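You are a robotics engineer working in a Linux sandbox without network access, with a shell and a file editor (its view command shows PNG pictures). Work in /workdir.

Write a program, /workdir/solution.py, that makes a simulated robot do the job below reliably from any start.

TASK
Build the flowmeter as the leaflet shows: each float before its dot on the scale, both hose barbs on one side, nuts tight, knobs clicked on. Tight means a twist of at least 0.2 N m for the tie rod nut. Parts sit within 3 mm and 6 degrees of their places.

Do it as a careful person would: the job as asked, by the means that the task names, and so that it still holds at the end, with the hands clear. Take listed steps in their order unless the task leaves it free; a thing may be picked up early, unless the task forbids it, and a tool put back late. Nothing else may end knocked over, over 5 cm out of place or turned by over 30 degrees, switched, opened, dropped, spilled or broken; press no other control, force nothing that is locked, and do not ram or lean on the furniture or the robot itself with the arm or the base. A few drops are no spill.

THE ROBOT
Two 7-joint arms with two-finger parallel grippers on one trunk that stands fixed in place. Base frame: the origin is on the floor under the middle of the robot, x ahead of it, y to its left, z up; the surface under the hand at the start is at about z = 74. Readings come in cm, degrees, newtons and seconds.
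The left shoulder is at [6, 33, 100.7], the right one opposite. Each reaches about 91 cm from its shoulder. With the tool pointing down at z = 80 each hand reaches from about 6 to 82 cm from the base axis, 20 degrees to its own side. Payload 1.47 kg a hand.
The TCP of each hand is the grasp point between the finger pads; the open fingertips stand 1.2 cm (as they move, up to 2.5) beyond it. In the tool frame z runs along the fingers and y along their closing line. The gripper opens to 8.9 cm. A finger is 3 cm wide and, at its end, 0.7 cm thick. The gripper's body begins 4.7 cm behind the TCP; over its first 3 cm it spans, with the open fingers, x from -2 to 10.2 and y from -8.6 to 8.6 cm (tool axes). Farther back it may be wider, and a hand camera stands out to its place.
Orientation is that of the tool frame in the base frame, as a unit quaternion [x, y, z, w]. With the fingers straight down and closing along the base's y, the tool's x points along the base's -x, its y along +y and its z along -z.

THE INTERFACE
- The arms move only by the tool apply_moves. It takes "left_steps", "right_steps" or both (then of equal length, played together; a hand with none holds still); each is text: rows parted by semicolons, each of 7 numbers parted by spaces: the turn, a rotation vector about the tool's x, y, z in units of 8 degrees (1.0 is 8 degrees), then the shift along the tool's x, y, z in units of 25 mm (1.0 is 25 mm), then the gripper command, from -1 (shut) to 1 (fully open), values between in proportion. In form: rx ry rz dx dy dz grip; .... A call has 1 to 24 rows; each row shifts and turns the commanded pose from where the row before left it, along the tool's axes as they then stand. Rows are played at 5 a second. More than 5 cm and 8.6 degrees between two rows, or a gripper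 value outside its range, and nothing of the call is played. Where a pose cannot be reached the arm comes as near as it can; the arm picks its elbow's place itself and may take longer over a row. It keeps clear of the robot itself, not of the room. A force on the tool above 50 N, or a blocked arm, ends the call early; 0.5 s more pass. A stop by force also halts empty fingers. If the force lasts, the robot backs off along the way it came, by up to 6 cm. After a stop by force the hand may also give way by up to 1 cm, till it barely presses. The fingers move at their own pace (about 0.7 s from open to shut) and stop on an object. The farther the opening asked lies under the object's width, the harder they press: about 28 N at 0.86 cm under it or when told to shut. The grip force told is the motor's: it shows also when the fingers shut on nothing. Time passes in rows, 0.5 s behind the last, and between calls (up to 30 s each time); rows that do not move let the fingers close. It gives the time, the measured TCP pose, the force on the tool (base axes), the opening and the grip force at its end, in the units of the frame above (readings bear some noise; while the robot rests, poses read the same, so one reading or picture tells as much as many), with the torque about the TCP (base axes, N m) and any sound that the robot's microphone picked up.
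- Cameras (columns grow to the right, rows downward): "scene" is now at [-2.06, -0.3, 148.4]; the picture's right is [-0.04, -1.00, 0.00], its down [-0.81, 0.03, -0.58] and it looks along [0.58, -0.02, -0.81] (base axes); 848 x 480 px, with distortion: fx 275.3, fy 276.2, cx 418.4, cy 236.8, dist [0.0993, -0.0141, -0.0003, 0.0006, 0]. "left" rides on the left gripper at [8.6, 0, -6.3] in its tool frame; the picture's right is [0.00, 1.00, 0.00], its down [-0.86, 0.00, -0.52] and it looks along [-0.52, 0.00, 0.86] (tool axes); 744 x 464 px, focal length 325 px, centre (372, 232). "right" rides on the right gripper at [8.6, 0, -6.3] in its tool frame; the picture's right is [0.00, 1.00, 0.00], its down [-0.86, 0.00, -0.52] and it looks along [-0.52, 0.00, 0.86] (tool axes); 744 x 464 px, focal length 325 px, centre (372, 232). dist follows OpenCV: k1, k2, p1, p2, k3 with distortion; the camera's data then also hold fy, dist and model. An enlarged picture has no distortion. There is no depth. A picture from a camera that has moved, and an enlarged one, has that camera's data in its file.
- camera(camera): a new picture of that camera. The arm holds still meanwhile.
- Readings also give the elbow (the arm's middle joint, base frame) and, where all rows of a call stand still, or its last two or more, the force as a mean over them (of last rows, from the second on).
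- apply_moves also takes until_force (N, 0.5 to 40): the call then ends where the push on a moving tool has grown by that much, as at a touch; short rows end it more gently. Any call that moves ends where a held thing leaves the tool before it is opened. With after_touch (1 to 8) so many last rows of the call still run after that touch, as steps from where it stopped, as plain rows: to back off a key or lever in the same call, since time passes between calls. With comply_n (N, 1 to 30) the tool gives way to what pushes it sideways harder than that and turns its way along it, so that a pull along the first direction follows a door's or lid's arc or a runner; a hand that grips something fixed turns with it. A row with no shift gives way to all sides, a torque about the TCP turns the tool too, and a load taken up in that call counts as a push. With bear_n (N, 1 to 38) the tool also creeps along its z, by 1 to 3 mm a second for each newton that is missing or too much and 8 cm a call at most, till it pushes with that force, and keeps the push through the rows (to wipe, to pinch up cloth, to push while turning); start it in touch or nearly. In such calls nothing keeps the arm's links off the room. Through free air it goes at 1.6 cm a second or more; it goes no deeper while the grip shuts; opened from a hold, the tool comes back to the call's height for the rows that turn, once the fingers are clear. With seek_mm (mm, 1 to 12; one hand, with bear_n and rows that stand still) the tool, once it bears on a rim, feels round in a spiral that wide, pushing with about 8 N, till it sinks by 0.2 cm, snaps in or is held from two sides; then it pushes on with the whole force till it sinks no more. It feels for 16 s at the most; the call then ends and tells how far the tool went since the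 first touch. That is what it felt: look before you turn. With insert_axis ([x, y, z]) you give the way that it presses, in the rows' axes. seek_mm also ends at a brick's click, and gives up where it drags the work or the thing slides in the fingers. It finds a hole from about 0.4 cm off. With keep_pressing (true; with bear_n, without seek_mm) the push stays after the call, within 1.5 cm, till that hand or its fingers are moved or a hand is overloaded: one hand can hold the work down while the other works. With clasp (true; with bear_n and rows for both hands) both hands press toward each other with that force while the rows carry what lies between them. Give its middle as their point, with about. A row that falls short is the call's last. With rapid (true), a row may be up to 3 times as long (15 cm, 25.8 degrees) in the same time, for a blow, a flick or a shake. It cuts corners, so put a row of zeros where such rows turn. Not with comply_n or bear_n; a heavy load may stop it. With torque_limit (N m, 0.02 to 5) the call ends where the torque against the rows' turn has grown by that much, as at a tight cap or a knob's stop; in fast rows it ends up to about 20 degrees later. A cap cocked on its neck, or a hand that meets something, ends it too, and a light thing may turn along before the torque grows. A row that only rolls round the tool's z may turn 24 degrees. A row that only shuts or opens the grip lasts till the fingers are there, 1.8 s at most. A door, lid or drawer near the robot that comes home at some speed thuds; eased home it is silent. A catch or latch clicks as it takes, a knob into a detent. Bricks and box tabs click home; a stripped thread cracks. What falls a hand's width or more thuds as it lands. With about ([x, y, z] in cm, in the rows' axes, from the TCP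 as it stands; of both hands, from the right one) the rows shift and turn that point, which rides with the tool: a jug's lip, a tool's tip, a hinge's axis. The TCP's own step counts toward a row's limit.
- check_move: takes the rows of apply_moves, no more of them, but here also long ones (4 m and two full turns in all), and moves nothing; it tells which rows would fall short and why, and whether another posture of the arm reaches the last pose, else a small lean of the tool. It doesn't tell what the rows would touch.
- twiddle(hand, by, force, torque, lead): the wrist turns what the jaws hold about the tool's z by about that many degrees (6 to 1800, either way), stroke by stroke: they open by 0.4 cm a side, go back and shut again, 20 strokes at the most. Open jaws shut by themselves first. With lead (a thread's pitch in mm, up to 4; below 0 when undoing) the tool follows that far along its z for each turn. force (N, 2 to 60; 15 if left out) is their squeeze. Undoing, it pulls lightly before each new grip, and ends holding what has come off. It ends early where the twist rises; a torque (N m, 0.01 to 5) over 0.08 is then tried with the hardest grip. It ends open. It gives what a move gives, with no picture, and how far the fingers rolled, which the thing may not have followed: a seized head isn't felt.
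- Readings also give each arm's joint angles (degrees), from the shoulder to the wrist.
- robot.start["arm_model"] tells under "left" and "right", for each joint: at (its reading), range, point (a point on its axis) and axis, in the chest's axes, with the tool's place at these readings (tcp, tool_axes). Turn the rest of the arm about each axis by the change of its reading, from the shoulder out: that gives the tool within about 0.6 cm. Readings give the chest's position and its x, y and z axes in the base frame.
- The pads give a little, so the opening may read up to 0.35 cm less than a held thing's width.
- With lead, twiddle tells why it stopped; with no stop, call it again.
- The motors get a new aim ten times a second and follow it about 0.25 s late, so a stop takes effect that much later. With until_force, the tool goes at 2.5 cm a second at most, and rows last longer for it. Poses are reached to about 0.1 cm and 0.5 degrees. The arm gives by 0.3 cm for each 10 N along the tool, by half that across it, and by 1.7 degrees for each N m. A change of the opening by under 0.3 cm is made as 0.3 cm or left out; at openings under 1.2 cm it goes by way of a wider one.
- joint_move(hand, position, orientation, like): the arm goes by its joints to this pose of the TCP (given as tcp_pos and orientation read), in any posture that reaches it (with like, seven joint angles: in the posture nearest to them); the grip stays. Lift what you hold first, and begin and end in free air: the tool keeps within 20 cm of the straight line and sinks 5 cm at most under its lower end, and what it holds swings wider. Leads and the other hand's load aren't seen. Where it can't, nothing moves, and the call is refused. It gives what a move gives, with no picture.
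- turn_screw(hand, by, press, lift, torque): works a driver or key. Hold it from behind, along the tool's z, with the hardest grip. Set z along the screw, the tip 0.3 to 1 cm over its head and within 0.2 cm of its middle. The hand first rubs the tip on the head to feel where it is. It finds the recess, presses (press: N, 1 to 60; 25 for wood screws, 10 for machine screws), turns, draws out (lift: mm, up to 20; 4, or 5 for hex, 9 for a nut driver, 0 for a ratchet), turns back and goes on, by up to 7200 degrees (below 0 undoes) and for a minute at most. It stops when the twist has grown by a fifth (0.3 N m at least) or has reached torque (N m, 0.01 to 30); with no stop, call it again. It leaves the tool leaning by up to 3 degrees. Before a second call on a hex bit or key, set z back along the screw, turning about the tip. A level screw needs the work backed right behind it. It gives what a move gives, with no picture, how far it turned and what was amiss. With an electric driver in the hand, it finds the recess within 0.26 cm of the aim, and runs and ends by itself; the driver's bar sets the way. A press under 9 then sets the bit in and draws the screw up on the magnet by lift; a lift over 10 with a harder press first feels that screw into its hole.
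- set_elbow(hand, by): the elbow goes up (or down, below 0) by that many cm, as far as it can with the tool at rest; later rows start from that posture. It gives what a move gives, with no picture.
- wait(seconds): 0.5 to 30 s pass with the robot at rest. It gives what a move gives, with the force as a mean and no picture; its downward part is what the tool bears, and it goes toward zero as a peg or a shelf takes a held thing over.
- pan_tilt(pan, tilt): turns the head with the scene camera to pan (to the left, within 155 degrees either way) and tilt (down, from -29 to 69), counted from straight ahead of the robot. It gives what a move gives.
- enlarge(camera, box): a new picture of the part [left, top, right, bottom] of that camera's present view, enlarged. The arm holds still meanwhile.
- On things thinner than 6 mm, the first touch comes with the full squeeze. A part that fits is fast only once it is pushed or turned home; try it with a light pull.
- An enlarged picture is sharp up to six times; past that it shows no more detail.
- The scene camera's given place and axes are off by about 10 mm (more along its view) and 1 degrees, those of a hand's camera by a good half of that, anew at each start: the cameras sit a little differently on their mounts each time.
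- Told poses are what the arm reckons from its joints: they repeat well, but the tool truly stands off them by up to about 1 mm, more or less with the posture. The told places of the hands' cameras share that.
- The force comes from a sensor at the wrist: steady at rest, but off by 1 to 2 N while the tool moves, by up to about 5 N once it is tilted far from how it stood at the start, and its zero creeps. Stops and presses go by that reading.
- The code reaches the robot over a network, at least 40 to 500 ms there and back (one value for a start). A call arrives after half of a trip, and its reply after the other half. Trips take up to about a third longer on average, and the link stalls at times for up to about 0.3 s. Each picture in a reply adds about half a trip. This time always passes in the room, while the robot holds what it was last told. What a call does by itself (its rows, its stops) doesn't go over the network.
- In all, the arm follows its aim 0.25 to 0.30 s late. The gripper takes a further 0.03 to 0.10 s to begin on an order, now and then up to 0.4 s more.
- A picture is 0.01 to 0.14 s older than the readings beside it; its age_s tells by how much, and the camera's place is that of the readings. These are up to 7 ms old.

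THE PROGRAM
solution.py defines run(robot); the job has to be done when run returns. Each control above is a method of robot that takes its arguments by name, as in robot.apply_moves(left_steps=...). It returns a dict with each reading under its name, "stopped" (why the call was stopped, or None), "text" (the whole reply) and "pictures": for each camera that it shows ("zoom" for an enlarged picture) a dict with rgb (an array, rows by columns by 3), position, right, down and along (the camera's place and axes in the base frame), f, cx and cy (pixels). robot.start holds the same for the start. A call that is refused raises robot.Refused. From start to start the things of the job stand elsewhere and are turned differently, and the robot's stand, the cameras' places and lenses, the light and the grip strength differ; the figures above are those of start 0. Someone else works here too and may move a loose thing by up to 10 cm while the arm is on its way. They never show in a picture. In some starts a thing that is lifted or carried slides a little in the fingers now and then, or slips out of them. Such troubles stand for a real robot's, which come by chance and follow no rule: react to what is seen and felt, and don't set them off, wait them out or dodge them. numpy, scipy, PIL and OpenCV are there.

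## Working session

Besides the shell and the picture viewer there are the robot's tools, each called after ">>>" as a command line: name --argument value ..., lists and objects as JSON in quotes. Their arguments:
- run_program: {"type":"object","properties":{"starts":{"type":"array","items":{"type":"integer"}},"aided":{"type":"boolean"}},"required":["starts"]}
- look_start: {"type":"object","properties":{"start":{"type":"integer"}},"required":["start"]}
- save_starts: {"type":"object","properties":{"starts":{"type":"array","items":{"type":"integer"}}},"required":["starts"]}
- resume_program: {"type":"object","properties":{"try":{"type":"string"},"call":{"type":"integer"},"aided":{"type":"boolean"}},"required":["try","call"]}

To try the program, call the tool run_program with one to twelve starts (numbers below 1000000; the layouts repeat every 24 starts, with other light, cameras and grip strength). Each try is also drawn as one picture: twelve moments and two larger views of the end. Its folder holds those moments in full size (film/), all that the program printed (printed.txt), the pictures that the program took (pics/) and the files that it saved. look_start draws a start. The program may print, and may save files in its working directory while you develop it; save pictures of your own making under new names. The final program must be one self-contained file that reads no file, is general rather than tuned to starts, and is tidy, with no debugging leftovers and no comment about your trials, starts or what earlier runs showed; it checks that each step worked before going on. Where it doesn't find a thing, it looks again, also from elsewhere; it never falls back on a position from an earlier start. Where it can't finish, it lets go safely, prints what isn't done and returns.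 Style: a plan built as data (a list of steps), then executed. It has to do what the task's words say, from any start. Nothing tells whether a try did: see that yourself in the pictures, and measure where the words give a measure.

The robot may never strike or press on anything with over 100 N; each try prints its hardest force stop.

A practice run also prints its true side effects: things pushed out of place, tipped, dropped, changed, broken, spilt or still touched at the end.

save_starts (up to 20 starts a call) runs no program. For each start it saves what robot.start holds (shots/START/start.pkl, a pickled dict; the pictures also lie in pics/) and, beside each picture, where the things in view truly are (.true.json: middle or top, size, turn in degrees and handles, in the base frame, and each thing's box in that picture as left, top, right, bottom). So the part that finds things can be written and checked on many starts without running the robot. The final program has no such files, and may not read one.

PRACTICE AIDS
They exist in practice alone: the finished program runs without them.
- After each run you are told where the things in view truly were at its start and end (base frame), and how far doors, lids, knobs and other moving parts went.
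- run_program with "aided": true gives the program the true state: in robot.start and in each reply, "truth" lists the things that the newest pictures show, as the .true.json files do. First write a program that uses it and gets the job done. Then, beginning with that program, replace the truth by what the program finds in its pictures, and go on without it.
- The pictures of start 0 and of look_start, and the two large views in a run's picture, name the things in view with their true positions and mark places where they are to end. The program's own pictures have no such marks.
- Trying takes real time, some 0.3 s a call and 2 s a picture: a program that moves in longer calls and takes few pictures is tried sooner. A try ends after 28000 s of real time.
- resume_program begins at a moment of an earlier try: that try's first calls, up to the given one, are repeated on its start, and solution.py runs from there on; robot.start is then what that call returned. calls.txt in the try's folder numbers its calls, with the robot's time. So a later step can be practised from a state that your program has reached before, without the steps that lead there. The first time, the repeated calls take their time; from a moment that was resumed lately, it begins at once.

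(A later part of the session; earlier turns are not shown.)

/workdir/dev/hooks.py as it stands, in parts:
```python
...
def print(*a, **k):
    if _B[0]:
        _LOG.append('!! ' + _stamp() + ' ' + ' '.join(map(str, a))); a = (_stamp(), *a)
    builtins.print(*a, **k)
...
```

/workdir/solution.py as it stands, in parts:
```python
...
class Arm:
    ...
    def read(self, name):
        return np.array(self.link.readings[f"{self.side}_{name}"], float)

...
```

View /workdir/tmp/f207.png

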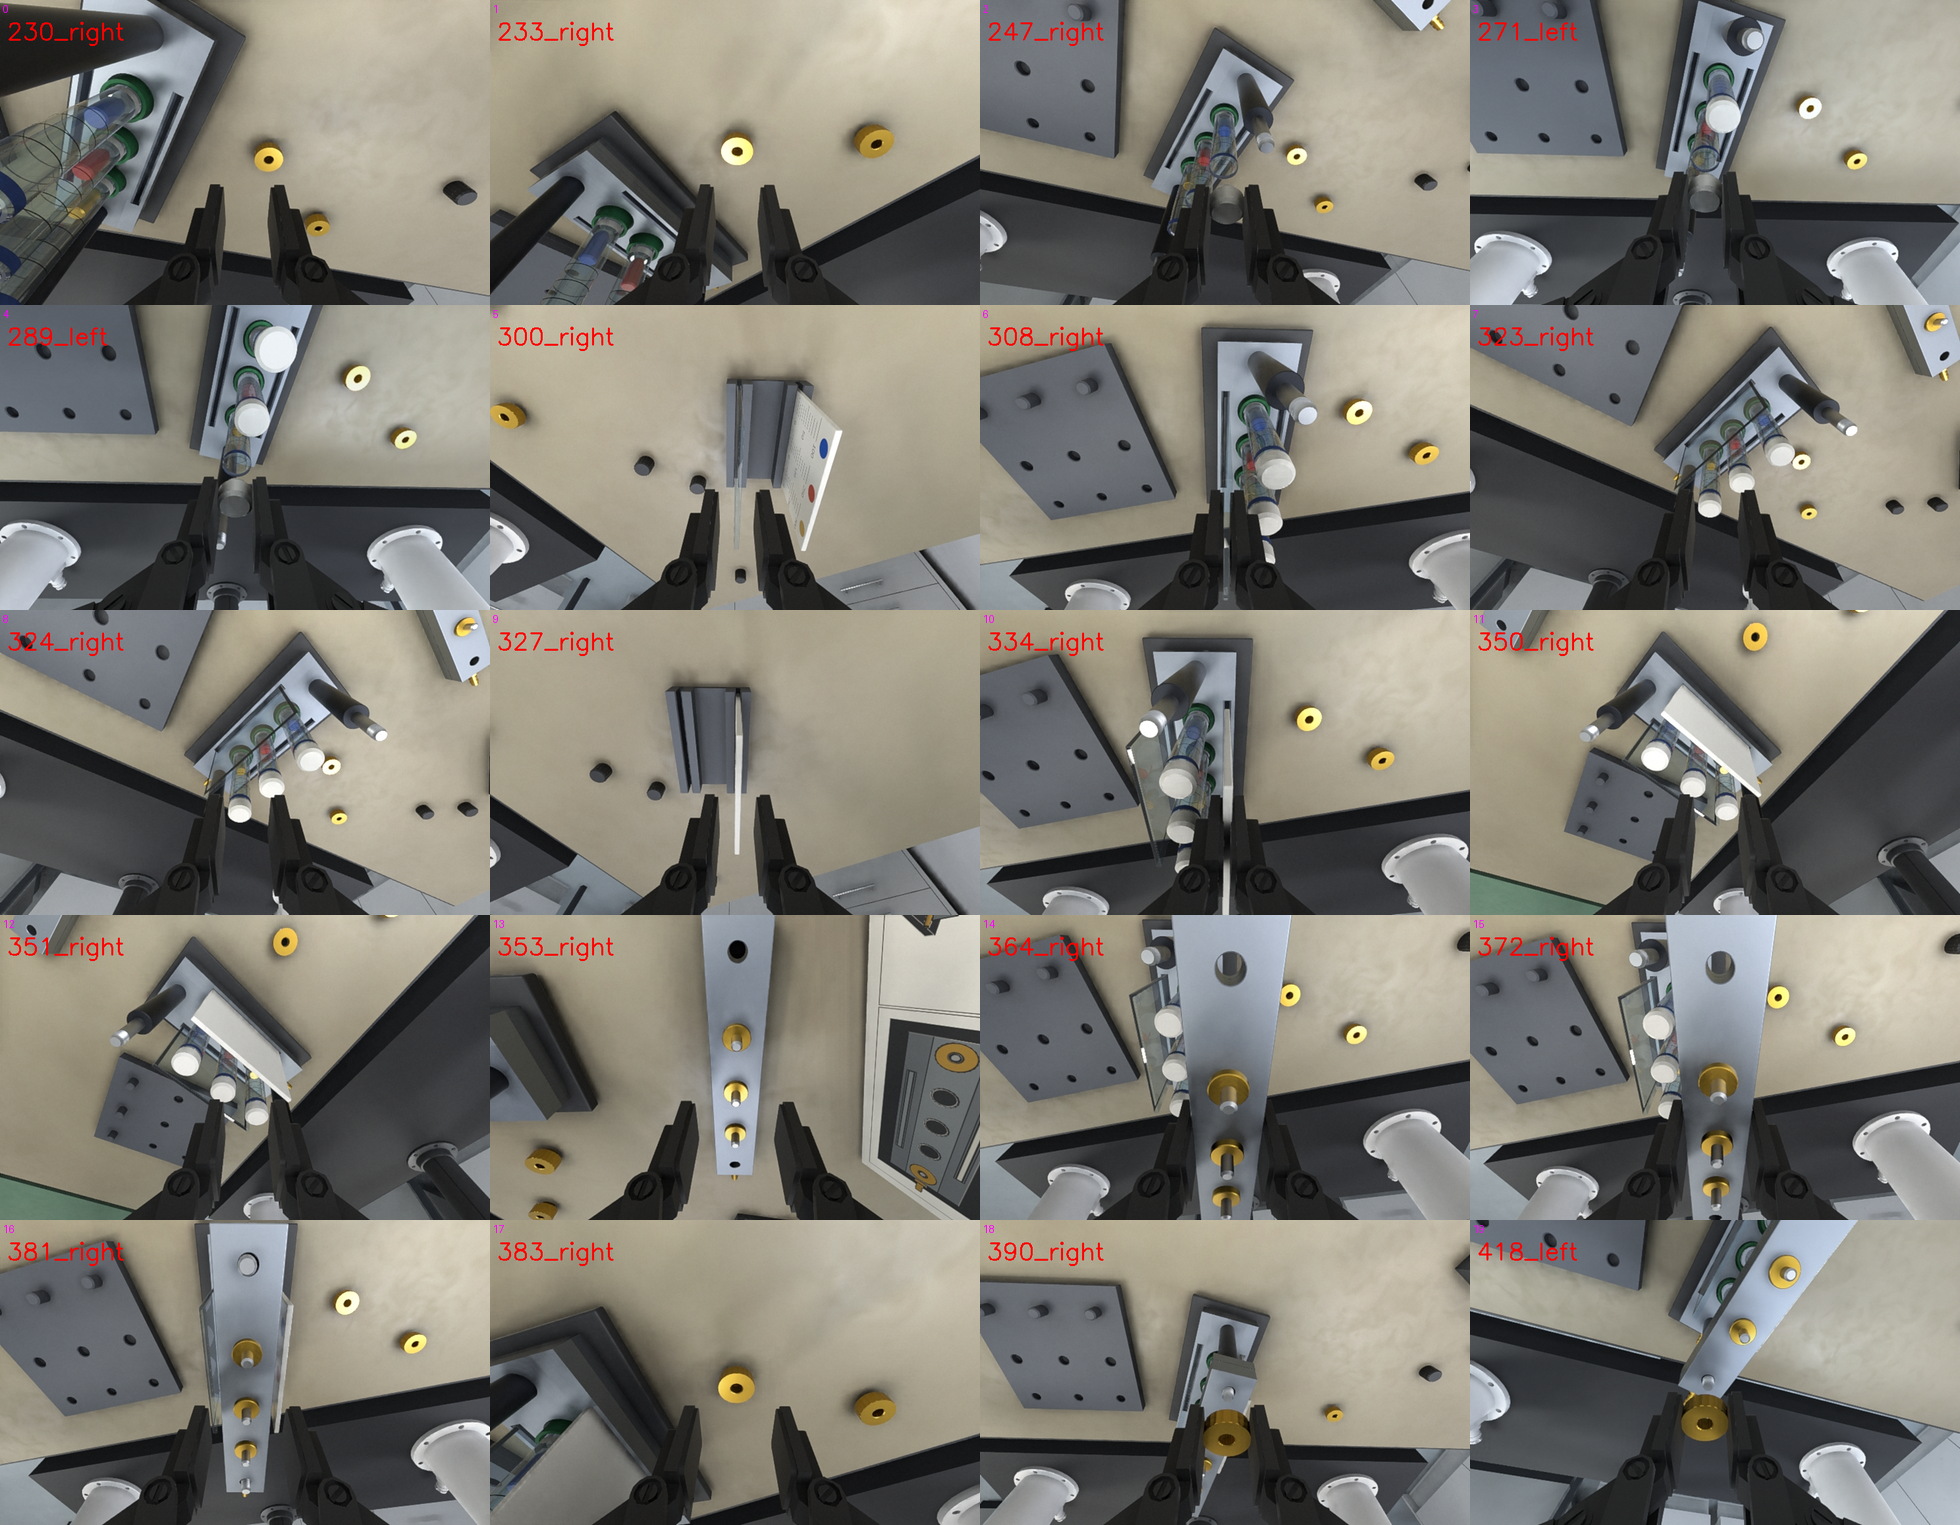

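```bash
cd /workdir && cmp solution.py old/solution_038.py && echo identical && python3 -c "import ast;ast.parse(open('solution.py').read());print('parses')" && wc -l solution.py && grep -nE "open\(|pickle|truth|imread|np\.load|imwrite" solution.py | head
```

```text
identical
parses
3065 solution.py
```

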